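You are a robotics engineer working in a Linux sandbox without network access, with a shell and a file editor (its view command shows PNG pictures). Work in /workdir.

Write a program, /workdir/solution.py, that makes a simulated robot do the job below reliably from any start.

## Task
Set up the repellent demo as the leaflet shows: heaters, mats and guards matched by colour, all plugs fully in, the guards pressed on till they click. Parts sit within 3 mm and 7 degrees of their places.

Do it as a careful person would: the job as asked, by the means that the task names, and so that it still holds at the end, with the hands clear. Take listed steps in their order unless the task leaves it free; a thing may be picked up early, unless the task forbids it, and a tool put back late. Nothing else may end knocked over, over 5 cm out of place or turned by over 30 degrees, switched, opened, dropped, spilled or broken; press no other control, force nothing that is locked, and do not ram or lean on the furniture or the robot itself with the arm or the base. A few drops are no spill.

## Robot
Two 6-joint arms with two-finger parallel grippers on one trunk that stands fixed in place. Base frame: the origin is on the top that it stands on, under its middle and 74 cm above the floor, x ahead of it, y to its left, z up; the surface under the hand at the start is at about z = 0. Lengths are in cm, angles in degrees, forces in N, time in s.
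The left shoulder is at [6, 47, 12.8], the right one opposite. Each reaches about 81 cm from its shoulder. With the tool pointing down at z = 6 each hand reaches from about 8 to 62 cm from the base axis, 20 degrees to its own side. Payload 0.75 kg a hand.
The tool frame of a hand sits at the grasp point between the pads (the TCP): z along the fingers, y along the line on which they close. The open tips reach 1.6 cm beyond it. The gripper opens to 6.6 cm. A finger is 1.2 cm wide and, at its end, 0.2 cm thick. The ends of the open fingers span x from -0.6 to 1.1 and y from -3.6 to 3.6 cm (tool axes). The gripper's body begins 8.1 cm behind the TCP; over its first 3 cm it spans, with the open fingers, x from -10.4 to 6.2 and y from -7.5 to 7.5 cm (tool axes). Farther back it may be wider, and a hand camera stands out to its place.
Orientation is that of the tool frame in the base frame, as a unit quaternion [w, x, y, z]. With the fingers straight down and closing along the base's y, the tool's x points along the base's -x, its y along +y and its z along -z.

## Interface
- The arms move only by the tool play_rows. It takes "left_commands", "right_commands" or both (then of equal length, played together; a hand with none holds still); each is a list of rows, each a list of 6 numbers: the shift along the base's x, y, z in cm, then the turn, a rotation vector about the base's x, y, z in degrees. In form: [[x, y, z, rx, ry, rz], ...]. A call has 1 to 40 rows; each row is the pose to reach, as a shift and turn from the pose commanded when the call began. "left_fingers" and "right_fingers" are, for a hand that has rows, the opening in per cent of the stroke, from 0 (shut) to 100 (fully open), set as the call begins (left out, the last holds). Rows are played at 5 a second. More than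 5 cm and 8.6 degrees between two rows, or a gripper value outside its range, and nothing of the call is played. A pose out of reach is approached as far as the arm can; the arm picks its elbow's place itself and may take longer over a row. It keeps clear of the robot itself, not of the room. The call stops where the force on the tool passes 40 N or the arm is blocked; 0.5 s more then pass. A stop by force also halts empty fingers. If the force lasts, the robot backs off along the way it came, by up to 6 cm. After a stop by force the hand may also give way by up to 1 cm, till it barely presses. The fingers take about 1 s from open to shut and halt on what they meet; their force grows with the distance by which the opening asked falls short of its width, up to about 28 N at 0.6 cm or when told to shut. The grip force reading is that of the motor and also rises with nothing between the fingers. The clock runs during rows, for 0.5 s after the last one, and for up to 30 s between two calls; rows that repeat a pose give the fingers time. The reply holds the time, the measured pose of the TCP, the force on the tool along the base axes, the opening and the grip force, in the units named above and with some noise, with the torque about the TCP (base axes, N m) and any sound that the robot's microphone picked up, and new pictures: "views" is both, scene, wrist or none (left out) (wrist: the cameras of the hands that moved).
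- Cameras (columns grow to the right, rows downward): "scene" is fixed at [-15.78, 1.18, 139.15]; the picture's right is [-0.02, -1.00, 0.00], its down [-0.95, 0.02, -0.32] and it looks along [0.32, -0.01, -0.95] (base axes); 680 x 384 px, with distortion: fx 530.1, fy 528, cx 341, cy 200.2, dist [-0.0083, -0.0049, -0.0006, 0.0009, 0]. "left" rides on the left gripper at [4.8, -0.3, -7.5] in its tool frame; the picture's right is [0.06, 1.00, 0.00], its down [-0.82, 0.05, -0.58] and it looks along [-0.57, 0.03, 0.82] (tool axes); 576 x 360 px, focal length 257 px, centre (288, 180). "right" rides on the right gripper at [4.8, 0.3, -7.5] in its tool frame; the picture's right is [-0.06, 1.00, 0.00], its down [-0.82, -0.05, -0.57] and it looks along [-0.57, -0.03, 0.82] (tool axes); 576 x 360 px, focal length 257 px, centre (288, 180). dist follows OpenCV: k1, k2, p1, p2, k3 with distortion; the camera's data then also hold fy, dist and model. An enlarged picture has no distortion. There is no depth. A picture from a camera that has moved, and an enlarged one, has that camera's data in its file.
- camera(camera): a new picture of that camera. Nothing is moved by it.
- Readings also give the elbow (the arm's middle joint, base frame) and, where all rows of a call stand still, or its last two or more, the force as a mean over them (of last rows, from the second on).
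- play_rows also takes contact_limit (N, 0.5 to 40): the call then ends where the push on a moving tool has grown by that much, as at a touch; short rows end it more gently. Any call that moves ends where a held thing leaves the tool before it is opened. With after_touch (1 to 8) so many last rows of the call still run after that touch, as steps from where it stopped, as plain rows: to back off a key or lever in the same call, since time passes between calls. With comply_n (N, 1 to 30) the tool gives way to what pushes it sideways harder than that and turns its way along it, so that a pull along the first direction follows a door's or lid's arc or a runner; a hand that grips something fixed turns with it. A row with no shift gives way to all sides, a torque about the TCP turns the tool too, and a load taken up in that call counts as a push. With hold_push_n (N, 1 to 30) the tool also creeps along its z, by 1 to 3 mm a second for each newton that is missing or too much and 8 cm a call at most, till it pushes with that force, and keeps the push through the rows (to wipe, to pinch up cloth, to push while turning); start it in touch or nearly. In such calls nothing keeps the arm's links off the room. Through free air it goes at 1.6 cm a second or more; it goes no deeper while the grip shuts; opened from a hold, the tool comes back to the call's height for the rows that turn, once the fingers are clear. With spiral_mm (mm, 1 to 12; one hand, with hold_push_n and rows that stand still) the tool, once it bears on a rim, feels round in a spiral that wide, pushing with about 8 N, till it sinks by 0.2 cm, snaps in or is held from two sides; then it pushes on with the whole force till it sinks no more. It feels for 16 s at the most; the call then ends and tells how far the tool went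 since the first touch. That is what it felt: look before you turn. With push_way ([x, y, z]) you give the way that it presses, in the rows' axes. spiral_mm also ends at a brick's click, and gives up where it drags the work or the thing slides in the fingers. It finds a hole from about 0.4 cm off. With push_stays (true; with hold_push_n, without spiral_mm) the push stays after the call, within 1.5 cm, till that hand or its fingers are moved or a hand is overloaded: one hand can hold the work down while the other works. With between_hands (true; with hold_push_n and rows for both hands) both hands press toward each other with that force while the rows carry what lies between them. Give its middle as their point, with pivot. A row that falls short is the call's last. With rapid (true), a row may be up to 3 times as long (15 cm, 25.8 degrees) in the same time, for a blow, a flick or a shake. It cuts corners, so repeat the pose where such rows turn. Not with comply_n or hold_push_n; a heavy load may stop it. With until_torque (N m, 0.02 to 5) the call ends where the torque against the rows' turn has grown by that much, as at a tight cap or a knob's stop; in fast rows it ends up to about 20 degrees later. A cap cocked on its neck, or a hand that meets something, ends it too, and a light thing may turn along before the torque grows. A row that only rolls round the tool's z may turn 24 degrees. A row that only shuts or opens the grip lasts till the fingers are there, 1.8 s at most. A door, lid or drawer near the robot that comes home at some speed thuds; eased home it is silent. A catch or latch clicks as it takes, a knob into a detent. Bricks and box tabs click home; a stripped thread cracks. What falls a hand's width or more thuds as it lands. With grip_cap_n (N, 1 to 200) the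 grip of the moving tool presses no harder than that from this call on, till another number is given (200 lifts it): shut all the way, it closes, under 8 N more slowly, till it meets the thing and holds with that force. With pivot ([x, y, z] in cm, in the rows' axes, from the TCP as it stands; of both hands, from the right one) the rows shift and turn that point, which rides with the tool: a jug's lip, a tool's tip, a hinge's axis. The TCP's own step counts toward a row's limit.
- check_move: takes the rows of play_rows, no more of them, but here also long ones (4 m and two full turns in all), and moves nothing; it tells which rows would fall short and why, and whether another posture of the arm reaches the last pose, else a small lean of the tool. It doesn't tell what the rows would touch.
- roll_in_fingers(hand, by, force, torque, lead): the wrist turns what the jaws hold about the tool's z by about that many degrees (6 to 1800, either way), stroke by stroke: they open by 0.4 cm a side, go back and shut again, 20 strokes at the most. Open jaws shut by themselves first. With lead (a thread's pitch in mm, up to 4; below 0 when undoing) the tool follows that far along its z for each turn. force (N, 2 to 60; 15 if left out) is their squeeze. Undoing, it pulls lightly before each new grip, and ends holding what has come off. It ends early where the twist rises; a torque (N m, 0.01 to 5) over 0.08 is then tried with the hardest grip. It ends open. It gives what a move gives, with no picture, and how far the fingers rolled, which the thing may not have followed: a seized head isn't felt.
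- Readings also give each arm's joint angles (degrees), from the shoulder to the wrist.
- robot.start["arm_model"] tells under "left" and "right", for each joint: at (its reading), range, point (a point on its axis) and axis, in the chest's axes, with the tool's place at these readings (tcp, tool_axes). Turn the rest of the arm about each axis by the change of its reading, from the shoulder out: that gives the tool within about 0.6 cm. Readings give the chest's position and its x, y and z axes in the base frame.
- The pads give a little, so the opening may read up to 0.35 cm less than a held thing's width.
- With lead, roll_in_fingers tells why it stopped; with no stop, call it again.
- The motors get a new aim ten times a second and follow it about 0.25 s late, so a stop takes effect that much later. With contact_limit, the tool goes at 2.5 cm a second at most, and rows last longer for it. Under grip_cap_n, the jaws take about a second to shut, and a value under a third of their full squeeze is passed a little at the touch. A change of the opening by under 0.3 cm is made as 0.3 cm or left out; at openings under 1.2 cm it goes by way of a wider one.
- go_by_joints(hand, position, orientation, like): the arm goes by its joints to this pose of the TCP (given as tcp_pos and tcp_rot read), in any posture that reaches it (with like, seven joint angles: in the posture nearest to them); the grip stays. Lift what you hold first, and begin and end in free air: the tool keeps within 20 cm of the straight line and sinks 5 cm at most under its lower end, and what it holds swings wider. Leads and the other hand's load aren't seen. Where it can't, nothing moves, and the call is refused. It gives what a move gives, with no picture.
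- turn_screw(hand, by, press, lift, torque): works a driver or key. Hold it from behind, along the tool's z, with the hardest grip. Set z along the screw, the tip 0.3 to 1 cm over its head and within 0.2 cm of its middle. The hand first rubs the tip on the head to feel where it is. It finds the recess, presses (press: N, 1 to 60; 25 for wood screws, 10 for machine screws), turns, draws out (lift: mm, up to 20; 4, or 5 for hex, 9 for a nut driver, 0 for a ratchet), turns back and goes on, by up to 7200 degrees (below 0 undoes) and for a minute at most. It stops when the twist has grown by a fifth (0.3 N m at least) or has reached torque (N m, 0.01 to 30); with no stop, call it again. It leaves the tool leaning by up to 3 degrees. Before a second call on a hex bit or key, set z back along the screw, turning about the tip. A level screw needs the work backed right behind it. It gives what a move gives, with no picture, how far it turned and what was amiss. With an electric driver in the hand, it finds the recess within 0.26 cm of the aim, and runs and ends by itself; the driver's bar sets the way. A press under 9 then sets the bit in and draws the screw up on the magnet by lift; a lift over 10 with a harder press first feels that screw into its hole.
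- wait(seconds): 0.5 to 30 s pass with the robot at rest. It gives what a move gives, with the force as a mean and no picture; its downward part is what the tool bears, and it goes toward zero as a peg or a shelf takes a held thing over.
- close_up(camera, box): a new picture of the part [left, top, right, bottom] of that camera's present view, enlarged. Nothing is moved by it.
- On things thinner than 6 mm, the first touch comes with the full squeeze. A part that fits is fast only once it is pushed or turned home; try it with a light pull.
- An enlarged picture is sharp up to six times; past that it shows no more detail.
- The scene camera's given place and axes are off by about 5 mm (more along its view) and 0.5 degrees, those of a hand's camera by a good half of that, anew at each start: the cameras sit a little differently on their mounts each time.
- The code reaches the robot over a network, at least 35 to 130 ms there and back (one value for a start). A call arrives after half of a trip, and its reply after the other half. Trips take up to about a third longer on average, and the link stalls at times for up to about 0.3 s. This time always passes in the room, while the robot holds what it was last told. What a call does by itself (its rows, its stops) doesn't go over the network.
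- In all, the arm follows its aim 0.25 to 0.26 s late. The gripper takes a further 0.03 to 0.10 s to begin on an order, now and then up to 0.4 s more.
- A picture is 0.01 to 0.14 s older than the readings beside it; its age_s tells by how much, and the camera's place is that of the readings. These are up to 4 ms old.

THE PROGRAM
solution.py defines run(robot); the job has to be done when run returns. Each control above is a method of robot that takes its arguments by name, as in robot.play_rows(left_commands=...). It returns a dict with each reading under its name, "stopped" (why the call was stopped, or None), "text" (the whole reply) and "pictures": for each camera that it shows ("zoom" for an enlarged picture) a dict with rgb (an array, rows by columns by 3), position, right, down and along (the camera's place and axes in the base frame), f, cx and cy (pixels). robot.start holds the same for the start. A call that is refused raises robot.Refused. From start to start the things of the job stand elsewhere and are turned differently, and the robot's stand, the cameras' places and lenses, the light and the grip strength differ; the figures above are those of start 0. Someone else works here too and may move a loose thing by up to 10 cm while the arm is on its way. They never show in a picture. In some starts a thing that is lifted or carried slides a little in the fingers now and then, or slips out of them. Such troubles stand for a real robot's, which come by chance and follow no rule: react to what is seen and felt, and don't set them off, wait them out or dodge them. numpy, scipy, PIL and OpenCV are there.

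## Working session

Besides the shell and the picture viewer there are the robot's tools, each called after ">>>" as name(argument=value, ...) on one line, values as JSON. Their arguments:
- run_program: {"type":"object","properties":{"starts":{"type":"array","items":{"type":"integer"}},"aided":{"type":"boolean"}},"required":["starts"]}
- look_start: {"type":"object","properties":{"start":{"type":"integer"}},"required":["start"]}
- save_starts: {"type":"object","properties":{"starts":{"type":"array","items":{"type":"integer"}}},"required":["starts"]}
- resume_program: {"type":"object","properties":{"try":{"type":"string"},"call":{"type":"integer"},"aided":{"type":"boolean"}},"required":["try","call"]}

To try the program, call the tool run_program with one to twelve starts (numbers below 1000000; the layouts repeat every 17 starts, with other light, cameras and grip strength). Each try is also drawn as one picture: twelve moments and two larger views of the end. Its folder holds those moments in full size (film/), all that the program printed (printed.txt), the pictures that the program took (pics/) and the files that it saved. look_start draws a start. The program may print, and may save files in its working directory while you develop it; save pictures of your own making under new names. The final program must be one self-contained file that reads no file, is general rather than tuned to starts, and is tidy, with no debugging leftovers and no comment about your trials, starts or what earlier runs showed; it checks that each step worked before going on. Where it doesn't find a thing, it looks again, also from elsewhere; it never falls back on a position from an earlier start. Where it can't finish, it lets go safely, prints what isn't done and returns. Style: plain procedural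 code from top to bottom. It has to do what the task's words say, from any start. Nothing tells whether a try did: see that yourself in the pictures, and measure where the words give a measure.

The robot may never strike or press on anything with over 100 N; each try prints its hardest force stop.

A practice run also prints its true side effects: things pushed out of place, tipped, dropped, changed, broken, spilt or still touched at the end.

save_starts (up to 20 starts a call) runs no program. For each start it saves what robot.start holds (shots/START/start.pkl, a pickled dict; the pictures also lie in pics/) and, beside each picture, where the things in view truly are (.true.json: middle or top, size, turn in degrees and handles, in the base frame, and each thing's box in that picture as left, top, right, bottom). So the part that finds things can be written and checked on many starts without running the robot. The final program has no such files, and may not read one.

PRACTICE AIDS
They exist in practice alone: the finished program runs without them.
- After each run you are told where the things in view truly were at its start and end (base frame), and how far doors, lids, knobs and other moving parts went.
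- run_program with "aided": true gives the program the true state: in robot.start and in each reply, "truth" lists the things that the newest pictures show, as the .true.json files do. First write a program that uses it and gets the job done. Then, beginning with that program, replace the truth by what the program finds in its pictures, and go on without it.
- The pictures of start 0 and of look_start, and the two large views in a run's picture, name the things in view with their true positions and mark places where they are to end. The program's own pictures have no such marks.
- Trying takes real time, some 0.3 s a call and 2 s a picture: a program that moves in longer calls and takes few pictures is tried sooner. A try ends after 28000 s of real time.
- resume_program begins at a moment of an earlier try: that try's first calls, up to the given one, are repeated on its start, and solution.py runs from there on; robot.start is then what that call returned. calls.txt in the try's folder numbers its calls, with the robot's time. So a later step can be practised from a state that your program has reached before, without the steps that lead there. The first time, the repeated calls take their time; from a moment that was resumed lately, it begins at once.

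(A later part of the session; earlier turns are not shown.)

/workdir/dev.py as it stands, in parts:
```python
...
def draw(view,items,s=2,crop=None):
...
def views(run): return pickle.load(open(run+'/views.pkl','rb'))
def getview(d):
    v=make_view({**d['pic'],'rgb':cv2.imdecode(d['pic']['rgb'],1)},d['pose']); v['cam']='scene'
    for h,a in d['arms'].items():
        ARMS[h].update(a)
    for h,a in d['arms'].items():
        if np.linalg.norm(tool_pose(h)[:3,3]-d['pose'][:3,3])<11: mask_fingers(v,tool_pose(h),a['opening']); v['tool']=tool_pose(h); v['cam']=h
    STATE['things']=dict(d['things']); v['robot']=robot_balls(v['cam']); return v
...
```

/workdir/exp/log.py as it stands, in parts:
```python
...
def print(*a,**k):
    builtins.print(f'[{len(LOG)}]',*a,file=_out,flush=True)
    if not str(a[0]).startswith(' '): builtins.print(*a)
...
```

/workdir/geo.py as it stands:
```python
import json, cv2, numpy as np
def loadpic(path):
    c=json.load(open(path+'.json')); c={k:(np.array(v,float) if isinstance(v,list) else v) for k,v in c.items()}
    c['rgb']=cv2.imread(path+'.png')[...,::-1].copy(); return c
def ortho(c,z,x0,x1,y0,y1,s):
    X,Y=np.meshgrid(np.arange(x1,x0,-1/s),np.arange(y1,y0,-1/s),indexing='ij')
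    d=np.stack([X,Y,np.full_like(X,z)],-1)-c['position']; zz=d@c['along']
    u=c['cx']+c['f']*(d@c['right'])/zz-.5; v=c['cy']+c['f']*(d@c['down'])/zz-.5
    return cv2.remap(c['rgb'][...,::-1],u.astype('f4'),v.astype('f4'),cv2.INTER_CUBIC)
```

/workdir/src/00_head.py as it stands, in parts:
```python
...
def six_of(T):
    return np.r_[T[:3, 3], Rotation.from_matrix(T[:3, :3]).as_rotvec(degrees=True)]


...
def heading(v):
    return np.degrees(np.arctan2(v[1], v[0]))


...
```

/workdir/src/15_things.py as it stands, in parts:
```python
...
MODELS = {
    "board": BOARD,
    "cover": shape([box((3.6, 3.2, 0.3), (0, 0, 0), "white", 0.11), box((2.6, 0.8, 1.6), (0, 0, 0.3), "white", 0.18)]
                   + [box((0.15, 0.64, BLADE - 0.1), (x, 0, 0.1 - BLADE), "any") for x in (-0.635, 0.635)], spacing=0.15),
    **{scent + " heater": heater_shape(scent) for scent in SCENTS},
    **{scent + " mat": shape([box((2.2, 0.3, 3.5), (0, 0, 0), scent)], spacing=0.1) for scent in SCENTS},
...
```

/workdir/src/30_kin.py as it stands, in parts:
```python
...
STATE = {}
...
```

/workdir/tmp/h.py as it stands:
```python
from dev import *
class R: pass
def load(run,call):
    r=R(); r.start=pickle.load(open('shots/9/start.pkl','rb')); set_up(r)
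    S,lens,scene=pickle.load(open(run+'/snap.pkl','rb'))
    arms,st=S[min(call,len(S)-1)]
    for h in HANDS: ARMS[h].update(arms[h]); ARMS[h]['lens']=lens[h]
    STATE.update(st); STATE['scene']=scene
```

>>> run_program(starts=[72,73,74,75,76,77,78,79,80,81,82,83])

```text
start 72: the program ran to its end; ended at 1580 s after 1028 calls; force stops 0; side effects: none; picture: runs/035_start72/film.png
truly, at the start (base frame, cm): lemon repellent mat middle [29.1, -50.2, 3.3], turned -107.0 degrees; iris repellent mat middle [32.3, -39.7, 3.3], turned -107.0 degrees; rose repellent mat middle [30.7, -44.9, 3.3], turned -107.0 degrees; scent card middle [36.7, -46.7, 6.7], turned -107.0 degrees; lemon heater middle [8.2, 10.6, 2.2], turned 60.0 degrees; lemon guard middle [8.0, -30.7, 0.9], turned 163.0 degrees; iris heater middle [43.9, 33.5, 2.2], turned -166.0 degrees; iris guard middle [18.9, -47.5, 0.9], turned -104.0 degrees; rose heater middle [9.7, 28.6, 2.2], turned 172.0 degrees; rose guard middle [13.9, -20.6, 0.9], turned 124.0 degrees; socket cover middle [39.1, -15.0, 1.8], turned -45.0 degrees; mat holder middle [33.4, -45.7, 1.3], turned -107.0 degrees; plug holder middle [27.0, 20.0, 1.2], turned -90.0 degrees; leaflet middle [57.2, -17.6, 13.3], turned -91.0 degrees
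truly, at the end (base frame, cm): lemon repellent mat middle [27.0, 1.7, 8.2], turned 90.0 degrees; scent card middle [33.0, -10.0, 7.1], turned -90.0 degrees; lemon heater middle [27.0, 1.7, 5.5], turned 90.0 degrees; lemon guard middle [27.0, 1.7, 9.1], turned 90.0 degrees; iris heater middle [27.0, -6.1, 5.5], turned 90.0 degrees; iris guard middle [27.0, -6.1, 9.1], turned 90.0 degrees; rose heater middle [27.0, -21.7, 5.5], turned 90.0 degrees; rose guard middle [27.0, -21.7, 9.1], turned 90.0 degrees; socket cover middle [27.0, -13.9, 4.4], turned -90.0 degrees; plug holder middle [27.0, 20.0, 1.2], turned -90.0 degrees
Trouble: the lemon heater is not where it was.
The demo is set up.

start 73: the program ran to its end; ended at 1515 s after 988 calls; force stops 0; side effects: none; picture: runs/035_start73/film.png
truly, at the start (base frame, cm): iris repellent mat middle [39.3, -29.4, 3.3], turned -85.0 degrees; rose repellent mat middle [39.8, -34.9, 3.3], turned -85.0 degrees; scent card middle [46.1, -34.3, 6.7], turned -85.0 degrees; lemon heater middle [16.0, 23.2, 2.2], turned -91.0 degrees; lemon guard middle [10.2, -21.4, 0.9], turned -47.0 degrees; iris heater middle [44.8, 18.3, 2.2], turned -149.0 degrees; iris guard middle [19.6, -31.4, 0.9], turned -180.0 degrees; rose heater middle [27.5, 34.5, 3.7], turned -90.0 degrees; rose guard middle [19.4, -6.6, 0.9], turned -32.0 degrees; socket cover middle [47.0, 40.4, 1.8], turned -112.0 degrees; plug holder middle [32.0, 30.0, 1.2], turned -90.0 degrees; leaflet middle [65.2, 3.4, 13.3], turned -104.0 degrees; mat holder middle [42.6, -34.6, 1.3], turned -85.0 degrees
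truly, at the end (base frame, cm): lemon repellent mat middle [32.0, 11.7, 8.2], turned -90.0 degrees; scent card middle [38.0, 0.0, 7.1], turned -90.0 degrees; lemon heater middle [32.0, 11.7, 5.5], turned 90.0 degrees; lemon guard middle [32.0, 11.7, 9.1], turned 90.0 degrees; iris heater middle [32.0, 3.9, 5.5], turned 90.0 degrees; iris guard middle [32.0, 3.9, 9.1], turned 90.0 degrees; rose heater middle [32.0, -11.7, 5.5], turned -90.0 degrees; rose guard middle [32.0, -11.7, 9.1], turned 90.0 degrees; socket cover middle [32.0, -3.9, 4.4], turned -90.0 degrees; plug holder middle [32.0, 30.0, 1.2], turned -90.0 degrees
The demo is set up.

start 74: the program ran to its end; ended at 1847 s after 1241 calls; force stops 3, the hardest at 43 N; side effects: none; picture: runs/035_start74/film.png
truly, at the start (base frame, cm): lemon repellent mat middle [42.9, -40.0, 3.3], turned -71.0 degrees; iris repellent mat middle [39.5, -29.6, 3.3], turned -71.0 degrees; rose repellent mat middle [41.2, -34.8, 3.3], turned -71.0 degrees; scent card middle [47.2, -32.8, 6.7], turned -71.0 degrees; lemon heater middle [13.7, 11.7, 2.2], turned 114.0 degrees; lemon guard middle [10.8, -30.7, 0.9], turned -107.0 degrees; iris heater middle [44.3, 19.9, 2.2], turned -161.0 degrees; iris guard middle [17.7, -31.3, 0.9], turned 174.0 degrees; rose heater middle [21.1, 34.9, 2.2], turned 136.0 degrees; rose guard middle [15.4, -19.9, 0.9], turned -6.0 degrees; socket cover middle [52.4, 33.5, 1.8], turned 123.0 degrees; plug holder middle [32.0, 30.0, 1.2], turned -90.0 degrees; mat holder middle [43.9, -33.9, 1.3], turned -71.0 degrees; leaflet middle [65.7, -3.2, 13.3], turned -93.0 degrees
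truly, at the end (base frame, cm): lemon repellent mat middle [32.0, 11.7, 8.2], turned -90.0 degrees; iris repellent mat middle [32.0, 3.9, 8.2], turned 90.0 degrees; scent card middle [38.4, 0.0, 7.1], turned -90.0 degrees; lemon heater middle [32.0, 11.7, 5.5], turned -90.0 degrees; lemon guard middle [32.0, 11.7, 9.1], turned 90.0 degrees; iris heater middle [32.0, 3.9, 5.5], turned 90.0 degrees; iris guard middle [32.0, 3.9, 9.1], turned 90.0 degrees; rose heater middle [32.0, -11.7, 5.5], turned -90.0 degrees; rose guard middle [32.0, -11.7, 9.1], turned 90.0 degrees; socket cover middle [32.0, -3.9, 4.4], turned 90.0 degrees; plug holder middle [32.0, 30.0, 1.2], turned -90.0 degrees; mat holder middle [43.4, -34.0, 1.3], turned -72.0 degrees
Trouble: the left arm was stopped: stopped in row 2 (left hand): the force on the tool passed its limit at 42 N (the readings are from after the stop); the commanded pose is now the measured one.
Trouble: the left arm was stopped: stopped in row 1 (left hand): the force on the tool passed its limit at 43 N (the readings are from after the stop); the commanded pose is now the measured one.
Trouble: the fingers met something on their way to the rose heater.
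Trouble: the fingers met something on their way to the rose heater.
Trouble: the left arm was stopped: stopped in row 1 (left hand): the force on the tool passed its limit at 42 N (the readings are from after the stop); the commanded pose is now the measured one.
Trouble: the right arm has no free way.
The demo is set up.

start 75: the program ran to its end; ended at 1649 s after 1113 calls; force stops 0; side effects: none; picture: runs/035_start75/film.png
truly, at the start (base frame, cm): lemon repellent mat middle [42.2, -49.7, 3.3], turned -78.0 degrees; iris repellent mat middle [39.9, -38.9, 3.3], turned -78.0 degrees; rose repellent mat middle [41.0, -44.3, 3.3], turned -78.0 degrees; scent card middle [47.2, -43.0, 6.7], turned -78.0 degrees; lemon heater middle [14.0, 11.3, 2.2], turned -144.0 degrees; lemon guard middle [26.3, -41.0, 0.9], turned 90.0 degrees; iris heater middle [40.4, 26.6, 3.7], turned -103.0 degrees; rose heater middle [17.4, 25.4, 2.2], turned -93.0 degrees; rose guard middle [31.9, -35.5, 0.9], turned 37.0 degrees; socket cover middle [45.2, -7.4, 1.8], turned 117.0 degrees; plug holder middle [35.0, 23.3, 1.2], turned -103.0 degrees; leaflet middle [63.3, 2.4, 13.3], turned -80.0 degrees; mat holder middle [43.8, -43.7, 1.3], turned -78.0 degrees
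truly, at the end (base frame, cm): lemon repellent mat middle [32.0, 1.7, 8.2], turned -90.0 degrees; scent card middle [38.4, -10.0, 7.1], turned -90.0 degrees; lemon heater middle [32.0, 1.7, 5.5], turned 90.0 degrees; lemon guard middle [32.0, 1.7, 9.1], turned 91.0 degrees; iris heater middle [32.0, -6.1, 5.5], turned 90.0 degrees; iris guard middle [32.0, -6.1, 9.1], turned 90.0 degrees; rose heater middle [32.0, -21.7, 5.5], turned -90.0 degrees; rose guard middle [32.0, -21.7, 9.1], turned 90.0 degrees; socket cover middle [32.0, -13.9, 4.4], turned -90.0 degrees
The demo is set up.

start 76: the program ran to its end; ended at 1634 s after 1086 calls; force stops 0; side effects: none; picture: runs/035_start76/film.png
truly, at the start (base frame, cm): lemon repellent mat middle [37.3, -41.8, 3.3], turned -59.0 degrees; iris repellent mat middle [31.7, -32.4, 3.3], turned -59.0 degrees; rose repellent mat middle [34.5, -37.1, 3.3], turned -59.0 degrees; scent card middle [39.9, -33.8, 6.7], turned -59.0 degrees; lemon heater middle [14.4, 22.5, 2.2], turned 144.0 degrees; lemon guard middle [12.6, -32.0, 0.9], turned 154.0 degrees; iris heater middle [42.3, 43.1, 2.2], turned -30.0 degrees; iris guard middle [20.0, -30.8, 0.9], turned -175.0 degrees; rose heater middle [17.0, 32.1, 2.2], turned 28.0 degrees; rose guard middle [19.6, -13.6, 0.9], turned -42.0 degrees; socket cover middle [17.8, 12.1, 1.8], turned 165.0 degrees; plug holder middle [32.0, 30.0, 1.2], turned -90.0 degrees; leaflet middle [60.0, -1.7, 13.3], turned -90.0 degrees; mat holder middle [36.9, -35.6, 1.3], turned -59.0 degrees
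truly, at the end (base frame, cm): lemon repellent mat middle [32.0, 11.7, 8.2], turned -90.0 degrees; scent card middle [38.4, 0.0, 7.1], turned -90.0 degrees; lemon heater middle [32.0, 11.7, 5.5], turned 90.0 degrees; lemon guard middle [32.0, 11.7, 9.1], turned 90.0 degrees; iris heater middle [32.0, 3.9, 5.5], turned 90.0 degrees; iris guard middle [32.0, 3.9, 9.1], turned 90.0 degrees; rose heater middle [32.0, -11.7, 5.5], turned 90.0 degrees; rose guard middle [32.0, -11.7, 9.1], turned 90.0 degrees; socket cover middle [32.0, -3.9, 4.4], turned -90.0 degrees; plug holder middle [32.0, 30.0, 1.2], turned -90.0 degrees
The demo is set up.

start 77: the program ran to its end; ended at 1678 s after 1117 calls; force stops 0; side effects: none; picture: runs/035_start77/film.png
truly, at the start (base frame, cm): lemon repellent mat middle [33.4, -44.8, 3.3], turned -76.0 degrees; iris repellent mat middle [30.8, -34.1, 3.3], turned -76.0 degrees; rose repellent mat middle [32.1, -39.5, 3.3], turned -76.0 degrees; scent card middle [38.3, -38.0, 6.7], turned -76.0 degrees; lemon heater middle [11.9, 19.9, 3.7], turned -94.0 degrees; lemon guard middle [6.4, -30.4, 0.9], turned 105.0 degrees; iris heater middle [41.9, 24.7, 2.2], turned -117.0 degrees; iris guard middle [23.9, -35.9, 0.9], turned 172.0 degrees; rose heater middle [30.1, 43.7, 2.2], turned -17.0 degrees; rose guard middle [19.4, -27.8, 0.9], turned 163.0 degrees; socket cover middle [40.9, 2.0, 1.8], turned 93.0 degrees; plug holder middle [20.1, 21.4, 1.2], turned -70.0 degrees; mat holder middle [34.9, -38.8, 1.3], turned -76.0 degrees; leaflet middle [60.8, -3.5, 13.3], turned -105.0 degrees
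truly, at the end (base frame, cm): lemon repellent mat middle [27.0, 6.7, 8.2], turned -90.0 degrees; scent card middle [33.4, -5.0, 7.1], turned -90.0 degrees; lemon heater middle [27.0, 6.7, 5.5], turned -90.0 degrees; lemon guard middle [27.0, 6.7, 9.1], turned 91.0 degrees; iris heater middle [27.0, -1.1, 5.5], turned 90.0 degrees; iris guard middle [27.0, -1.1, 9.1], turned 90.0 degrees; rose heater middle [27.0, -16.7, 5.5], turned -90.0 degrees; rose guard middle [27.0, -16.7, 9.1], turned 90.0 degrees; socket cover middle [27.0, -8.9, 4.4], turned -89.0 degrees; plug holder middle [20.1, 21.4, 1.2], turned -70.0 degrees
The demo is set up.

start 78: the program ran to its end; ended at 1634 s after 1070 calls; force stops 0; side effects: none; picture: runs/035_start78/film.png
truly, at the start (base frame, cm): lemon repellent mat middle [40.3, -34.0, 3.3], turned -77.0 degrees; iris repellent mat middle [37.9, -23.2, 3.3], turned -77.0 degrees; rose repellent mat middle [39.1, -28.6, 3.3], turned -77.0 degrees; scent card middle [45.2, -27.3, 6.7], turned -77.0 degrees; lemon heater middle [18.4, 21.8, 2.2], turned -53.0 degrees; lemon guard middle [22.8, -26.2, 0.9], turned -11.0 degrees; iris heater middle [54.5, 22.1, 2.2], turned -81.0 degrees; iris guard middle [11.3, -27.7, 0.9], turned 23.0 degrees; rose heater middle [24.4, 46.8, 2.2], turned 86.0 degrees; rose guard middle [8.2, -18.7, 0.9], turned 156.0 degrees; socket cover middle [47.6, 1.2, 1.8], turned -97.0 degrees; plug holder middle [32.0, 30.0, 1.2], turned -90.0 degrees; mat holder middle [41.8, -28.0, 1.3], turned -77.0 degrees; leaflet middle [63.7, -6.2, 13.3], turned -97.0 degrees
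truly, at the end (base frame, cm): lemon repellent mat middle [32.0, 11.7, 8.2], turned -90.0 degrees; scent card middle [38.4, 0.0, 7.1], turned -90.0 degrees; lemon heater middle [32.0, 11.7, 5.5], turned 90.0 degrees; lemon guard middle [32.0, 11.7, 9.1], turned 90.0 degrees; iris heater middle [32.0, 3.9, 5.5], turned 89.0 degrees; iris guard middle [32.0, 3.9, 9.1], turned 90.0 degrees; rose heater middle [32.0, -11.7, 5.5], turned 89.0 degrees; rose guard middle [32.0, -11.7, 9.1], turned 90.0 degrees; socket cover middle [32.0, -3.9, 4.4], turned -90.0 degrees; plug holder middle [32.0, 30.0, 1.2], turned -90.0 degrees
The demo is set up.

start 79: the program ran to its end; ended at 1924 s after 1257 calls; force stops 0; side effects: none; picture: runs/035_start79/film.png
truly, at the start (base frame, cm): lemon repellent mat middle [33.2, -44.1, 3.3], turned -75.0 degrees; iris repellent mat middle [30.3, -33.5, 3.3], turned -75.0 degrees; rose repellent mat middle [31.7, -38.8, 3.3], turned -75.0 degrees; scent card middle [37.8, -37.1, 6.7], turned -75.0 degrees; lemon heater middle [24.9, 15.9, 2.6], turned -81.0 degrees; lemon guard middle [8.9, -24.4, 0.9], turned 88.0 degrees; iris heater middle [42.0, 20.5, 2.2], turned -79.0 degrees; iris guard middle [9.4, -33.7, 0.9], turned -79.0 degrees; rose heater middle [47.7, 29.8, 2.2], turned 157.0 degrees; rose guard middle [8.8, -13.1, 0.9], turned 59.0 degrees; socket cover middle [27.1, 37.5, 1.8], turned -159.0 degrees; plug holder middle [27.0, 25.0, 1.2], turned -90.0 degrees; leaflet middle [60.7, -4.5, 13.3], turned -90.0 degrees; mat holder middle [34.4, -38.0, 1.3], turned -75.0 degrees
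truly, at the end (base frame, cm): lemon repellent mat middle [27.0, 6.7, 8.2], turned -90.0 degrees; iris repellent mat middle [27.0, -1.1, 8.2], turned -90.0 degrees; rose repellent mat middle [27.0, -16.7, 8.2], turned 90.0 degrees; scent card middle [33.3, -5.0, 7.1], turned -90.0 degrees; lemon heater middle [27.0, 6.7, 5.5], turned 90.0 degrees; lemon guard middle [27.0, 6.7, 9.1], turned 90.0 degrees; iris heater middle [27.0, -1.1, 5.5], turned -90.0 degrees; iris guard middle [27.0, -1.1, 9.1], turned 90.0 degrees; rose heater middle [27.0, -16.7, 5.5], turned -90.0 degrees; rose guard middle [27.0, -16.7, 9.1], turned 90.0 degrees; socket cover middle [27.0, -8.9, 4.4], turned -90.0 degrees; plug holder middle [26.8, 25.1, 1.2], turned -89.0 degrees
Trouble: the iris heater is not where it was.
Trouble: the fingers met something on their way to the iris heater.
The demo is set up.

start 80: the program ran to its end; ended at 1794 s after 1290 calls; force stops 0; side effects: none; picture: runs/035_start80/film.png
truly, at the start (base frame, cm): lemon repellent mat middle [35.8, -40.3, 3.3], turned -90.0 degrees; iris repellent mat middle [35.8, -29.3, 3.3], turned -90.0 degrees; rose repellent mat middle [35.8, -34.8, 3.3], turned -90.0 degrees; scent card middle [42.1, -34.8, 6.7], turned -90.0 degrees; lemon heater middle [30.3, 20.9, 2.8], turned 151.0 degrees; lemon guard middle [26.2, -36.5, 0.9], turned -98.0 degrees; iris heater middle [40.3, 27.8, 3.6], turned 111.0 degrees; iris guard middle [13.1, -31.5, 0.9], turned 177.0 degrees; rose heater middle [41.1, 42.2, 2.2], turned -96.0 degrees; rose guard middle [29.2, -25.9, 0.9], turned 31.0 degrees; socket cover middle [7.7, 6.2, 1.8], turned 31.0 degrees; plug holder middle [32.0, 30.0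, 1.2], turned -90.0 degrees; leaflet middle [62.0, -4.2, 13.3], turned -72.0 degrees; mat holder middle [38.6, -34.8, 1.3], turned -90.0 degrees
truly, at the end (base frame, cm): lemon repellent mat middle [32.0, 11.7, 8.2], turned -90.0 degrees; scent card middle [38.3, 0.0, 7.1], turned -90.0 degrees; lemon heater middle [32.0, 11.7, 5.5], turned -90.0 degrees; lemon guard middle [32.0, 11.7, 9.1], turned 90.0 degrees; iris heater middle [32.0, 3.9, 5.5], turned 90.0 degrees; iris guard middle [32.0, 3.9, 9.1], turned 90.0 degrees; rose heater middle [32.0, -11.7, 5.5], turned 90.0 degrees; rose guard middle [32.0, -11.7, 9.1], turned 90.0 degrees; socket cover middle [32.0, -3.9, 4.4], turned 90.0 degrees; plug holder middle [31.9, 30.0, 1.2], turned -90.0 degrees; mat holder middle [38.4, -34.8, 1.3], turned -90.0 degrees
The demo is set up.

start 81: the program ran to its end; ended at 1587 s after 1102 calls; force stops 0; side effects: none; picture: runs/035_start81/film.png
truly, at the start (base frame, cm): lemon repellent mat middle [40.7, -36.4, 3.3], turned -60.0 degrees; iris repellent mat middle [35.2, -26.9, 3.3], turned -60.0 degrees; rose repellent mat middle [38.0, -31.6, 3.3], turned -60.0 degrees; scent card middle [43.4, -28.4, 6.7], turned -60.0 degrees; lemon heater middle [12.3, 13.5, 2.2], turned 15.0 degrees; lemon guard middle [16.4, -26.8, 0.9], turned -145.0 degrees; iris heater middle [35.4, 32.7, 3.7], turned -89.0 degrees; rose heater middle [15.8, 34.5, 2.2], turned 107.0 degrees; rose guard middle [16.3, -17.4, 0.9], turned 106.0 degrees; socket cover middle [43.9, 31.2, 1.8], turned 164.0 degrees; plug holder middle [31.0, 28.1, 1.2], turned -89.0 degrees; leaflet middle [59.6, 6.6, 13.3], turned -95.0 degrees; mat holder middle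 [40.4, -30.2, 1.3], turned -60.0 degrees
truly, at the end (base frame, cm): lemon repellent mat middle [32.0, 11.7, 8.2], turned -90.0 degrees; scent card middle [38.4, 0.0, 7.1], turned -90.0 degrees; lemon heater middle [32.0, 11.7, 5.5], turned 90.0 degrees; lemon guard middle [32.0, 11.7, 9.1], turned 90.0 degrees; iris heater middle [32.0, 3.9, 5.5], turned 90.0 degrees; iris guard middle [32.0, 3.9, 9.1], turned 90.0 degrees; rose heater middle [32.0, -11.7, 5.5], turned 90.0 degrees; rose guard middle [32.0, -11.7, 9.1], turned 90.0 degrees; socket cover middle [32.0, -3.9, 4.4], turned 90.0 degrees; plug holder middle [30.9, 28.1, 1.2], turned -88.0 degrees
The demo is set up.

start 82: the program ran to its end; ended at 1562 s after 1027 calls; force stops 0; side effects: none; picture: runs/035_start82/film.png
truly, at the start (base frame, cm): lemon repellent mat middle [36.3, -46.1, 3.3], turned -99.0 degrees; iris repellent mat middle [38.0, -35.3, 3.3], turned -99.0 degrees; rose repellent mat middle [37.2, -40.7, 3.3], turned -99.0 degrees; scent card middle [43.4, -41.7, 6.7], turned -99.0 degrees; lemon heater middle [18.7, 22.1, 2.5], turned 52.0 degrees; lemon guard middle [24.2, -42.4, 0.9], turned 80.0 degrees; iris heater middle [41.7, 33.4, 2.2], turned -129.0 degrees; iris guard middle [26.0, -51.9, 0.9], turned -27.0 degrees; rose heater middle [22.9, 34.3, 2.2], turned 101.0 degrees; rose guard middle [18.9, -31.4, 0.9], turned -80.0 degrees; socket cover middle [24.9, 3.1, 2.6], turned -130.0 degrees; plug holder middle [29.2, 18.5, 1.2], turned -93.0 degrees; leaflet middle [58.1, -9.7, 13.3], turned -92.0 degrees; mat holder middle [39.9, -41.1, 1.3], turned -99.0 degrees
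truly, at the end (base frame, cm): lemon repellent mat middle [32.0, 1.7, 8.2], turned -90.0 degrees; scent card middle [38.4, -10.0, 7.1], turned -90.0 degrees; lemon heater middle [32.0, 1.7, 5.5], turned -90.0 degrees; lemon guard middle [32.0, 1.7, 9.1], turned 90.0 degrees; iris heater middle [32.0, -6.1, 5.5], turned 90.0 degrees; iris guard middle [32.0, -6.1, 9.1], turned 90.0 degrees; rose heater middle [32.0, -21.7, 5.5], turned -90.0 degrees; rose guard middle [32.0, -21.7, 9.1], turned 90.0 degrees; socket cover middle [32.0, -13.9, 4.4], turned -90.0 degrees; plug holder middle [29.2, 18.5, 1.2], turned -93.0 degrees; leaflet middle [58.1, -9.7, 13.3], turned -92.0 degrees
The demo is set up.

start 83: the program ran to its end; ended at 1588 s after 1048 calls; force stops 0; side effects: none; picture: runs/035_start83/film.png
truly, at the start (base frame, cm): lemon repellent mat middle [44.3, -37.4, 3.3], turned -88.0 degrees; rose repellent mat middle [44.1, -31.9, 3.3], turned -88.0 degrees; scent card middle [50.4, -31.7, 6.7], turned -88.0 degrees; lemon heater middle [32.3, 20.2, 2.6], turned 177.0 degrees; lemon guard middle [16.3, -24.4, 0.9], turned 160.0 degrees; iris heater middle [27.7, 40.9, 2.2], turned 8.0 degrees; iris guard middle [27.3, -33.8, 0.9], turned 76.0 degrees; rose heater middle [21.4, 25.9, 2.2], turned 111.0 degrees; rose guard middle [18.6, -14.8, 0.9], turned 14.0 degrees; socket cover middle [43.5, -6.0, 1.8], turned -82.0 degrees; plug holder middle [34.6, 29.0, 1.2], turned -92.0 degrees; leaflet middle [61.4, 4.2, 13.3], turned -80.0 degrees; mat holder middle [46.9, -31.8, 1.3], turned -88.0 degrees
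truly, at the end (base frame, cm): lemon repellent mat middle [32.0, 11.7, 8.2], turned -90.0 degrees; iris repellent mat middle [32.0, 3.9, 8.2], turned 90.0 degrees; scent card middle [38.2, 0.0, 7.1], turned -90.0 degrees; lemon heater middle [32.0, 11.7, 5.5], turned -90.0 degrees; lemon guard middle [32.0, 11.7, 9.1], turned 90.0 degrees; iris heater middle [32.0, 3.9, 5.5], turned -90.0 degrees; iris guard middle [32.0, 3.9, 9.1], turned 90.0 degrees; rose heater middle [32.0, -11.7, 5.5], turned -90.0 degrees; rose guard middle [32.0, -11.7, 9.1], turned 90.0 degrees; socket cover middle [32.0, -3.9, 4.4], turned -90.0 degrees; plug holder middle [34.6, 29.1, 1.2], turned -93.0 degrees
The demo is set up.
```

```bash
cd /workdir; grep -n -B14 -A2 "Trouble" runs/035_start74/trace.txt | grep -v "lower\|push" | cut -c1-190 | head -120
```

```text
248-[482]     host 71 0.82 290 [-0.1  -0.09 -0.05  0.12 -0.44  0.02]
249-[484]     host 72 0.93 407 [-0.11 -0.06  0.03 -0.11  0.16 -0.13]
250-[484]     held 0.66 185 slid [ 0.02 -0.09  0.04  0.07 -1.28  0.22] off [ 0.01 -0.01  0.11  0.04 -0.65  0.17]
253-[498]   inspect rose heater [73, 74] 0.77 [20.38 36.23  1.96] tilt 91
254-[498]  plan rose heater left width 5.2 tilt 80 final False 9.1 call 498
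255-[503]    confirm 75 0.94 [ 0.06 -0.09  0.22  0.83  0.87  0.27]
256-[506]    confirm 76 0.96 [ 0.03 -0.02 -0.08  0.   -0.25  0.06]
257:[508] Trouble: the left arm was stopped: stopped in row 2 (left hand): the force on the tool passed its limit at 42 N (the readings are from after the stop); the commanded pose is now th
258-[518]   inspect rose heater [77, 78] 0.8 [20.39 36.12  2.03] tilt 90
259-[518]  plan rose heater left width 5.2 tilt 105 final False 11.6 call 518
260-[523]    confirm 79 0.9 [ 0.1  -0.09  0.01  0.38  0.04 -0.16]
261-[526]    confirm 80 0.87 [ 0.05 -0.04 -0.01  0.1  -0.03 -0.07]
262:[529] Trouble: the left arm was stopped: stopped in row 1 (left hand): the force on the tool passed its limit at 43 N (the readings are from after the stop); the commanded pose is now th
263-[539]   inspect rose heater [81, 82] 0.77 [20.44 36.06  2.11] tilt 90
264-[539]  plan rose heater left width 5.2 tilt 45 final True 11.8 call 539
265-[544]    confirm 83 0.79 [-0.09  0.15 -0.12  0.19  0.03  0.46]
266-[547]    confirm 84 0.78 [ 0.08 -0.03  0.04  0.05  0.01  0.05]
267-[550]    at grasp [-0.36  0.31 -0.56  0.78  1.19 -0.38] [  9.1 -10.4  10.9]
268:[550] Trouble: the fingers met something on their way to the rose heater.
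269-[560]   inspect rose heater [85, 86] 0.81 [20.4  36.11  2.06] tilt 90
270-[560]  plan rose heater left width 5.2 tilt 80 final False 13.0 call 560
271-[565]    confirm 87 0.94 [0.04 0.02 0.13 1.12 0.86 0.17]
272-[568]    confirm 88 0.97 [ 0.05 -0.03 -0.08  0.12  0.01  0.08]
273-[570]    at grasp [-0.22  0.19 -1.28  0.18  0.74 -1.01] [-3.5 -3.4 36.4]
274:[570] Trouble: the fingers met something on their way to the rose heater.
275:[571] Trouble: the left arm was stopped: stopped in row 1 (left hand): the force on the tool passed its limit at 42 N (the readings are from after the stop); the commanded pose is now th
276-[581]   inspect rose heater [89, 90] 0.81 [20.4  36.1   2.06] tilt 90
277-[581]  plan rose heater left width 3.4 tilt 90 final False 13.0 call 581
--
436-[897]     host 131 0.86 262 [ 0.   -0.01  0.07 -0.08  0.22 -0.13]
437-[899]     host 132 0.75 306 [-0.08  0.22 -0.35  0.35 -0.3   0.1 ]
438-[899]     held 0.78 38 slid [-0.02  0.03 -0.04  0.    0.49  0.08] off [-0.02 -0.02  0.2  -0.44 -0.   -0.22]
440-[905]     host 133 0.89 353 [-0.01  0.    0.05 -0.08  0.18 -0.17]
441-[907]     host 134 0.75 306 [-0.07  0.23 -0.33  0.34 -0.29  0.05]
442-[907]   seated rose mat 0.84 [-0.    0.01 -0.01 -0.16  0.17 -0.5 ] False
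443-[915]   inspect lemon guard [135, 136] 0.9 [ 12.64 -30.73   0.9 ] tilt 89
444-[915]  plan lemon guard right width 3.6 tilt 45 final False 8.5 call 915
445-[919]    confirm 137 0.99 [ 0.08  0.06  0.09 -0.19 -0.65 -0.05]
446-[922]    confirm 138 0.96 [-0.01  0.02  0.02 -0.11 -0.05 -0.04]
447-[931]    at grasp [-0.04 -0.04  0.02 -0.23 -0.13 -0.1 ] [-1.3  2.6  3.9]
448-[932]    closed 3.54 [-0.07  0.06  0.01  0.05 -0.03 -0.11] [ 0.1 -0.6  5. ]
449-[935]    lifted 3.54 [ 0.6 -0.5 -4.7]
450:[935] Trouble: the right arm has no free way.
```

```bash
cd /workdir && grep -n -B8 -A2 "Trouble" runs/035_start79/trace.txt | cut -c1-190 | head -60; grep -c "BUG" runs/035_*/trace.txt; grep -h "no click\|not in\|blocked" runs/035_*/trace.txt | cut -c1-120; cat tmp/t26.py
```

```text
100-[268]     host 63 0.89 237 [ 0.19  0.25  0.   -0.06 -0.02  0.4 ]
101-[270]     host 64 0.86 288 [ 0.05 -0.12  0.01 -0.16 -0.21 -0.28]
102-[270]     held 0.8 143 slid [-0.01 -0.06 -0.02 -0.02 -1.42 -0.15] off [ 0.06  0.01  0.1   0.26 -0.24 -0.08]
103-[271]      push 17 0.0 [ 1.1 -0.3 15.7] None
104-[272]      push 21 0.02 [ 2.1 -2.1 17. ] snap
105-[284]   inspect iris heater [65, 66] 0.82 [41.9  19.66  1.96] tilt 90
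106-[284]  plan iris heater left width 5.2 tilt 50 final True 8.1 call 284
107-[288]    confirm 67 0.17 [-0.01  0.05 -0.08 -0.01 -0.04 -0.01]
108:[288] Trouble: the iris heater is not where it was.
109-[296]   inspect iris heater [68, 69] 0.33 [39.5  26.35  3.23] tilt 85
110-[299]   inspect iris heater [68, 69, 70] 0.38 [39.   25.73  4.14] tilt 125
111-[302]   inspect iris heater [68, 69, 70, 71] 0.4 [37.71 24.89  5.06] tilt 115
112-[348]   inspect iris heater [88, 89] 0.79 [38.13 24.47  2.26] tilt 91
113-[348]  plan iris heater left width 5.2 tilt 40 final True 7.0 call 348
114-[352]    confirm 90 0.8 [ 0.01  0.22 -0.1   0.37 -0.02 -0.33]
115-[355]    confirm 91 0.75 [ 0.01  0.01  0.03 -0.11 -0.12 -0.06]
116-[359]    at grasp [-0.2  -0.5  -0.59  0.19  0.24 -0.5 ] [ 0.4  5.7 10.3]
117:[359] Trouble: the fingers met something on their way to the iris heater.
118-[367]   inspect iris heater [92, 93] 0.77 [38.14 24.41  2.24] tilt 91
119-[367]  plan iris heater left width 5.2 tilt 115 final False 9.3 call 367
runs/035_start72/trace.txt:0
runs/035_start73/trace.txt:0
runs/035_start74/trace.txt:0
runs/035_start75/trace.txt:0
runs/035_start76/trace.txt:0
runs/035_start77/trace.txt:0
runs/035_start78/trace.txt:0
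runs/035_start79/trace.txt:0
runs/035_start80/trace.txt:0
runs/035_start81/trace.txt:0
runs/035_start82/trace.txt:0
runs/035_start83/trace.txt:0
[716]   blocked lemon guard [-0.05  0.02 -0.71 -0.43  0.52 -0.1 ]
[305]   blocked iris heater [-0.07  0.07 -1.49  1.07  0.19 -0.25]
[327]   blocked iris heater [-0.04  0.18 -1.64  1.85  1.01 -0.19]
[350]   blocked iris heater [-0.04  0.1  -1.65  1.85  1.23 -0.11]
[371]   blocked iris heater [-0.02  0.29 -1.67  2.5   1.62  0.16]
[392]   blocked iris heater [-0.2   0.15 -1.63  1.55  0.84 -0.19]
[415]   blocked iris heater [ 0.08  0.09 -1.65  1.78  0.94 -0.15]
[436]   blocked iris heater [-0.13  0.38 -1.65  1.66  0.8  -0.08]
[437]   not in iris heater
[828]   blocked iris guard [-0.    0.01 -0.74 -0.24  0.03 -0.45]
[846]   blocked iris guard [-0.03 -0.04 -0.79 -0.51  0.92 -0.58]
[865]   blocked iris guard [-0.11 -0.08 -0.85 -0.83  0.54 -0.61]
[951]   blocked rose guard [-0.04 -0.05 -0.74 -0.59  0.41 -0.38]
[967]   blocked rose guard [-0.03 -0.04 -0.7  -0.34  0.94 -0.51]
[981]   blocked rose guard [-0.09  0.06 -0.74 -0.28  0.52 -0.48]
[995]   blocked rose guard [-0.07 -0.05 -0.7  -0.33  0.31 -0.37]
[794]   not in iris guard
[824]   blocked iris guard [-0.11 -0.04 -0.71 -0.4   0.84 -0.15]
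[838]   blocked iris guard [-0.03 -0.   -0.8  -0.19  0.84 -0.07]
[924]   blocked rose guard [-0.08 -0.06 -0.67  0.03  0.62 -0.4 ]
[953]   not in rose guard
[395]   blocked rose heater [-0.15 -0.22 -1.84 -0.59  0.23  0.32]
[403]   blocked rose heater [-0.12 -0.21 -1.85 -1.11  0.43  0.11]
[417]   blocked rose heater [-0.08 -0.27 -1.85 -1.31  0.76  0.12]
[430]   blocked rose heater [ 0.06  0.05 -1.77 -0.78  0.82 -0.02]
[440]   blocked rose heater [-0.25 -0.25 -1.82 -1.29  0.28 -0.02]
[454]   blocked rose heater [ 0.06 -0.26 -1.82 -1.12  0.64  0.  ]
[890]   blocked iris guard [ 0.03 -0.02 -0.65 -0.38  0.24 -0.52]
[210]   blocked lemon heater [-0.09  0.2  -1.66  1.1   0.83 -0.24]
[222]   blocked lemon heater [-0.1   0.06 -1.64  0.95  0.57  0.02]
[782]   blocked lemon guard [-0.04 -0.04 -0.79  0.53  0.03 -0.08]
[900]   blocked lemon guard [-0.04  0.03 -0.61 -0.08  0.5   0.14]
[1024]   blocked iris guard [ 0.02 -0.04 -0.75 -0.3   0.65 -0.54]
[1042]   blocked iris guard [-0.02 -0.03 -0.74 -0.37  0.86 -0.32]
[1130]   blocked rose guard [-0.02 -0.   -0.65  0.01  0.07 -0.19]
[1146]   blocked rose guard [-0.06 -0.   -0.64 -0.48  0.44 -0.12]
[713]   blocked lemon guard [-0.05 -0.04 -0.66  0.03  0.42  0.38]
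[729]   blocked lemon guard [-0.05 -0.07 -0.68  0.91  0.55 -0.24]
[745]   blocked lemon guard [-0.11 -0.01 -0.71  0.88  0.54  0.11]
[757]   blocked lemon guard [-0.07 -0.12 -0.67  0.47  0.4   0.2 ]
[771]   blocked lemon guard [-0.    0.19 -0.81  0.93  1.01  0.74]
[786]   blocked lemon guard [-0.23  0.1  -0.79  0.4   0.77  0.4 ]
[816]   not in lemon guard
[842]   blocked lemon guard [-0.12  0.01 -0.77 -0.03  0.79  0.6 ]
[859]   blocked lemon guard [-0.11 -0.01 -0.76  0.74  0.75  0.56]
[877]   blocked lemon guard [-0.12 -0.06 -0.72  0.62  1.03  0.02]
[895]   blocked lemon guard [-0.12 -0.01 -0.77  0.99  0.74  0.54]
[912]   blocked lemon guard [-0.01  0.1  -0.87  0.93  0.74  1.  ]
[927]   blocked lemon guard [-0.18  0.3  -0.85  0.39  0.93  0.51]
[1123]   blocked rose guard [-0.01 -0.02 -0.67  0.16  0.04 -0.21]
[1142]   blocked rose guard [-0.06 -0.   -0.72 -0.93  0.82 -0.41]
[1158]   blocked rose guard [-0.06  0.09 -0.68 -1.15  0.67 -0.13]
[1173]   blocked rose guard [-0.11 -0.08 -0.71 -0.38  0.51 -0.18]
[734]   blocked lemon guard [-0.02 -0.08 -0.65 -0.16 -0.07  0.33]
[743]   blocked lemon guard [-0.01  0.02 -0.64  0.18 -0.08  0.11]
[752]   blocked lemon guard [-0.07  0.11 -0.72  0.43  0.14 -0.01]
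[768]   blocked lemon guard [ 0.02 -0.05 -0.61  0.54  0.13  0.02]
[779]   blocked lemon guard [ 0.12  0.03 -0.67  0.34  0.49  0.13]
[788]   blocked lemon guard [-0.25  0.05 -0.75  0.66  0.24 -0.23]
[879]   blocked iris guard [-0.03 -0.13 -0.71 -1.14  0.95 -0.55]
[961]   blocked rose guard [-0.04 -0.02 -0.66 -0.22  0.4  -0.53]
[980]   blocked rose guard [-0.05 -0.01 -0.68 -1.05  0.47 -0.49]
[995]   blocked rose guard [-0.11 -0.08 -0.72 -1.2   0.47 -0.44]
[803]   blocked iris guard [-0.04 -0.04 -0.72  0.23  0.53 -0.17]
[922]   blocked rose guard [-0.01 -0.06 -0.68 -0.24  0.09 -0.33]
[841]   blocked iris guard [ 0.04 -0.   -0.68  0.45  0.73 -0.67]
[859]   blocked iris guard [-0.06  0.02 -0.69 -0.25  0.86 -0.46]
exec(open('tmp/h.py').read())
run=sys.argv[1]; V=views(run); name=sys.argv[2]; call=int(sys.argv[3]); load(run,call); T=STATE['things'].get(name)
ims=[]
for i in map(int,sys.argv[4:]):
    v=getview(V[i]); P=T if V[i]['call']>call-8 else V[i]['things'].get(name,T)
    ims.append(cv2.resize(draw(v,[(MODELS[name],P,[])],s=2),(640,400),interpolation=cv2.INTER_AREA))
while len(ims)%2: ims.append(ims[0]*0)
cv2.imwrite('tmp/a.png',np.vstack([np.hstack(ims[i:i+2]) for i in range(0,len(ims),2)]))
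print(T.round(2)); print((inv(STATE['things']['board'])@T).round(2))
rooms={hand: surroundings(hand, [name], alone=True) for hand in HANDS}
for hand in HANDS:
    rows=[]
    for g in GRASPS[name]:
        G=T@g['pose']
        if G[2,2]<-.45:
            q=joints_for(hand,G)
            rows.append((round(float(spare(q)),1),round(float(clearances(placed(G,hand_balls(g['opening'])[:2*len(FINGER)]),rooms[hand]).min()),2),round(float(arm_clearance(hand,q,PALM,rooms[hand])),2),g['width'],round(g['tilt']),q.round()))
    for row in sorted(rows,key=lambda r:-min(r[0]/4,r[1]*5,r[2]))[:6]: print(hand,row)
```

```bash
cd /workdir && cat > tmp/t36.py <<'EOF'
exec(open('tmp/h.py').read())
run=sys.argv[1]; V=views(run); call=int(sys.argv[2]); load(run,call); th=dict(STATE['things'])
for n,T in th.items(): print(n,six_of(T))
ims=[]
for i in map(int,sys.argv[3:]):
    v=getview(V[i])
    ims.append(cv2.resize(draw(v,[(MODELS[n],T,[]) for n,T in th.items() if n!='unseen'],s=2),(640,400),interpolation=cv2.INTER_AREA))
while len(ims)%2: ims.append(ims[0]*0)
cv2.imwrite('tmp/a.png',np.vstack([np.hstack(ims[i:i+2]) for i in range(0,len(ims),2)]))
EOF
./py tmp/t36.py runs/035_start74 507 73 74 75 76 79 80
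```

```text
board [ 32.6    0.17   0.    -0.    -0.   -90.29]
leaflet [ 56.93  -2.68   0.19 -22.29  21.99 -91.49]
mat holder [ 44.28 -33.7    0.     0.03  -0.02 108.44]
plug holder [33.23 30.66 -0.    0.    0.01 -0.13]
card [ 47.48 -32.56   0.39   0.03   0.02 -71.57]
lemon guard [ 12.77 -30.73   1.62  61.06 -82.86 -80.15]
lemon mat [ 43.24 -39.69   1.75   0.27   0.22 -68.67]
iris guard [ 18.02 -32.37   1.61   4.36 124.21 123.44]
iris mat [ 39.7  -29.27   1.8   -0.51   2.18 -71.3 ]
rose heater [ 20.48  36.12   2.1   35.31  86.61 -33.97]
rose mat [ 41.63 -34.56   1.68   0.39  -1.01 -69.42]
rose guard [ 15.78 -21.13   1.66   5.38 127.65 119.35]
cover [ 32.58  -3.73   4.2   -0.    -0.   -90.29]
lemon heater [ 32.66  11.87   4.2   -0.    -0.   -90.29]
iris heater [32.62  4.07  4.2   0.    0.   89.71]
```

View /workdir/tmp/a.png

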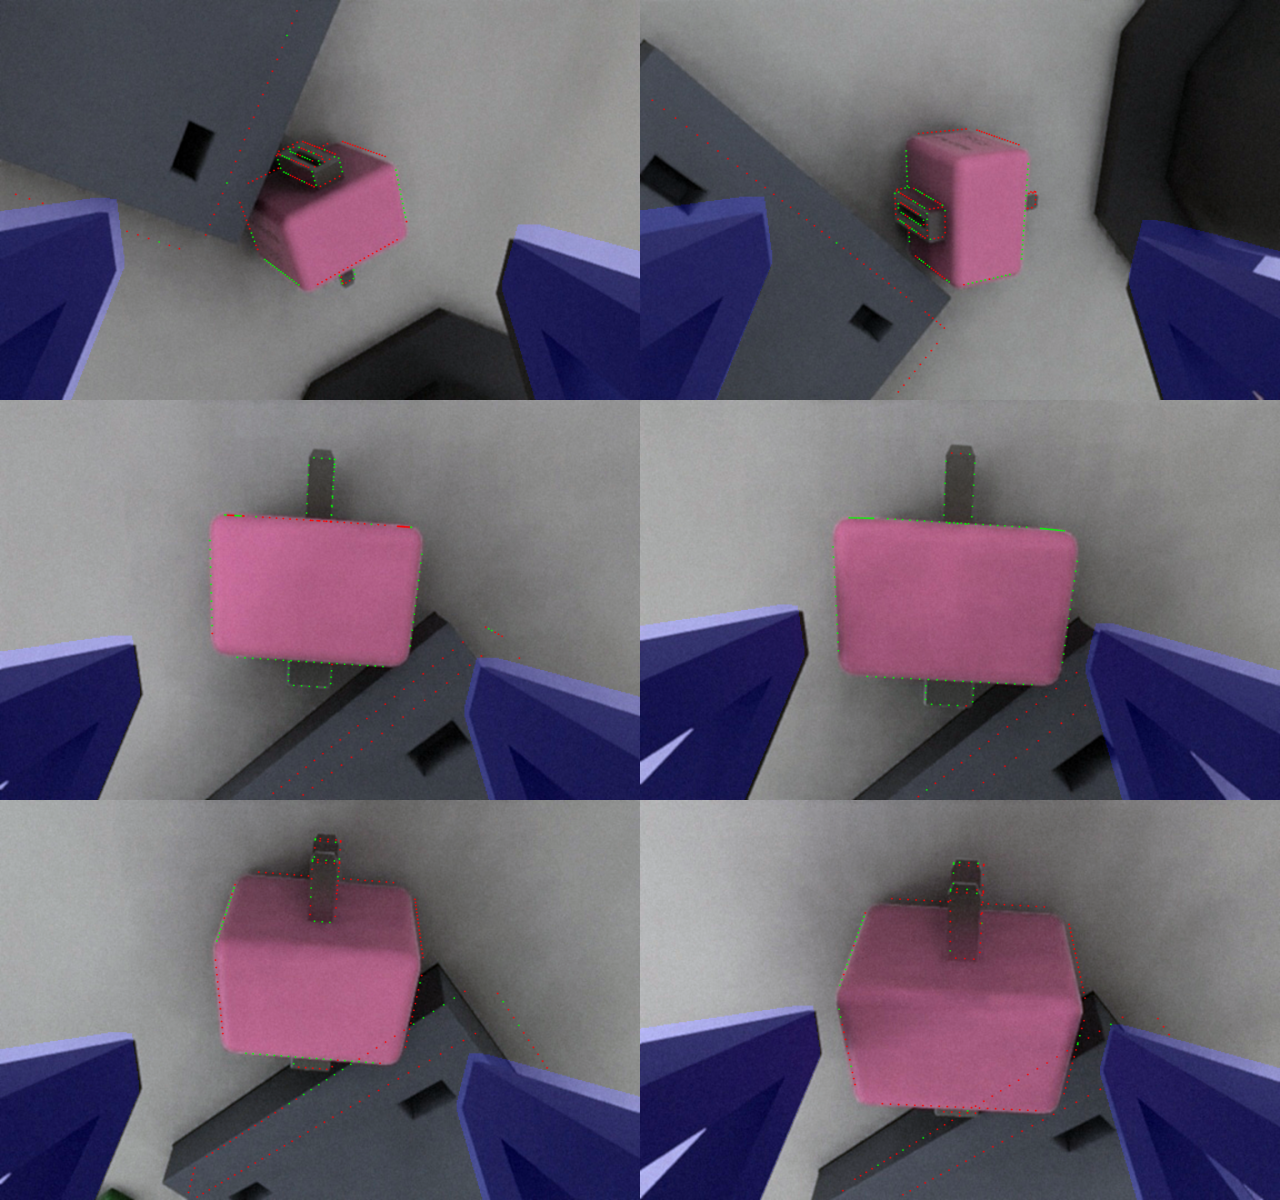

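```bash
cd /workdir && cat tmp/t33.py; sed -n 58,80p dev.py; ls runs/035_start74; cat > tmp/t37.py <<'EOF'
exec(open('tmp/h.py').read())
for run in sorted(glob.glob('runs/03[05]_*')):
    S,lens,scene=pickle.load(open(run+'/snap.pkl','rb'))
    th=next(st['things'] for a,st in S if 'plug holder' in st['things'])
    B=th['board']; print(run[5:],six_of(B)[[0,1,5]],*[np.r_[th[n][:2,3],heading(th[n][:3,0])] for n in ('plug holder','mat holder') if n in th])
EOF
./py tmp/t37.py
```

```text
# offline survey on recorded runs, against the run's own inspected poses
exec(open('tmp/h.py').read())
import dev; dev.make_room=lambda hand:None
for run in sorted(glob.glob(sys.argv[2]))[int(sys.argv[1])::2]:
    V=views(run); k=[i for i,d in enumerate(V) if 'leaflet' in d['things']][0]
    vs=[getview(V[i]) for i in range(k-16,k)]; old=V[k]['things']; load(run,V[k-1]['call']); dev.overview=lambda:vs
    t0=time.time(); survey(); T=STATE['things']; out=[]
    for n in list(FURNITURE)+STEPS:
        m=shift(*MODELS[n]['boxes'][0]['middle'])
        if n not in T or n not in old: out.append(f"{n}:{n in old}>{n in T}")
        elif gap(T[n]@m,old[n]@m)[0]>1.5: out.append(f"{n}:{(old[n]@m)[:3,3].round(1)}>{(T[n]@m)[:3,3].round(1)}")
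    print(run[-2:],f'{time.time()-t0:.0f}s',out,flush=True)
    STATE['things']=dict(d['things']); v['robot']=robot_balls(v['cam']); return v
def truth(run):
    out={}
    for n,kw,r in pickle.load(open(run+'/log.pkl','rb')):
        for t in r.get('truth') or []: out[t['name'].replace('repellent ','').replace('socket ','').replace('scent ','')]=t
    return out
def layout(n):
    out={}
    for f in glob.glob(f'/workdir/shots/{n%17}/pics/*.true.json'):
        j=json.load(open(f))
        for t in (j['things'] if isinstance(j,dict) else j): out[t['name'].replace('repellent ','').replace('socket ','').replace('scent ','')]=t
    return out
calls.txt
dbg.pkl
film
film.png
log.pkl
pics
printed.txt
snap.pkl
solution.py
trace.txt
views.pkl
030_start60 [ 26.91  -5.28 -90.48] [  20.82   20.8  -160.82] [ 34.56 -39.   103.23]
030_start61 [ 32.26   0.02 -90.31] [ 32.38  30.01 -90.29] [ 41.91 -27.99 -77.7 ]
030_start62 [ 26.9   -4.8  -89.59] [ 26.67  25.13 -89.58] [ 34.56 -37.8  -74.18]
030_start63 [ 31.75   0.07 -89.74] [  31.11   29.51 -179.75] [ 38.43 -34.69  90.29]
030_start64 [ 31.65  -0.32 -90.2 ] [30.43 28.19  1.24] [ 39.93 -30.56 -59.85]
030_start65 [ 32.44  -9.97 -89.68] [ 29.44  18.52 -92.55] [ 40.49 -41.01 -98.81]
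030_start66 [ 31.52   0.04 -89.49] [ 34.13  29.01 -92.64] [ 46.66 -31.51  93.01]
030_start67 [ 32.41  -0.34 -89.99] [31.89 29.66  0.03] [  38.15  -31.76 -108.4 ]
030_start68 [ 31.52  -0.04 -90.55] [ 31.75  30.03 -90.52] [ 36.26 -31.88 -80.44]
030_start69 [ 31.94  10.02 -90.17] [ 32.    40.   -90.18] [  36.77  -23.44 -128.56]
030_start70 [ 32.26 -15.18 -90.08] [32.31 14.82 89.83] [  40.7   -46.41 -112.96]
030_start71 [ 32.67  -4.4  -89.82] [32.58 25.56 90.14] [ 40.38 -40.31  73.7 ]
035_start72 [ 27.03 -10.33 -90.65] [27.29 19.66 89.5 ] [ 33.05 -46.04  72.7 ]
035_start73 [ 31.77  -0.35 -90.82] [32.31 30.06 90.5 ] [ 41.81 -34.89 -85.57]
035_start74 [ 32.6    0.17 -90.29] [33.23 30.66 -0.13] [ 44.28 -33.7  108.44]
035_start75 [ 31.33 -10.27 -90.15] [ 34.07  23.58 166.68] [ 43.04 -44.17 -78.39]
035_start76 [ 31.82  -0.28 -90.56] [32.02 29.73 89.62] [ 36.5  -35.89 -59.45]
035_start77 [ 27.    -5.31 -90.52] [20.8 21.  18.5] [ 34.48 -39.14 103.11]
035_start78 [ 32.14   0.03 -90.13] [32.15 30.   89.91] [ 41.88 -27.99 102.49]
035_start79 [ 26.83  -4.76 -89.5 ] [26.59 25.18 90.43] [ 34.39 -37.75 -74.28]
035_start80 [ 31.75   0.15 -89.48] [31.05 30.66  0.37] [ 38.6  -34.58  90.46]
035_start81 [ 31.72  -0.3  -90.13] [ 30.78  27.74 -88.71] [ 39.94 -30.54 120.09]
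035_start82 [ 32.57 -10.01 -89.56] [ 29.53  18.43 -92.54] [ 40.69 -41.09  81.31]
035_start83 [ 31.47   0.01 -89.59] [33.85 28.99 87.95] [ 46.54 -31.73 -87.54]
```

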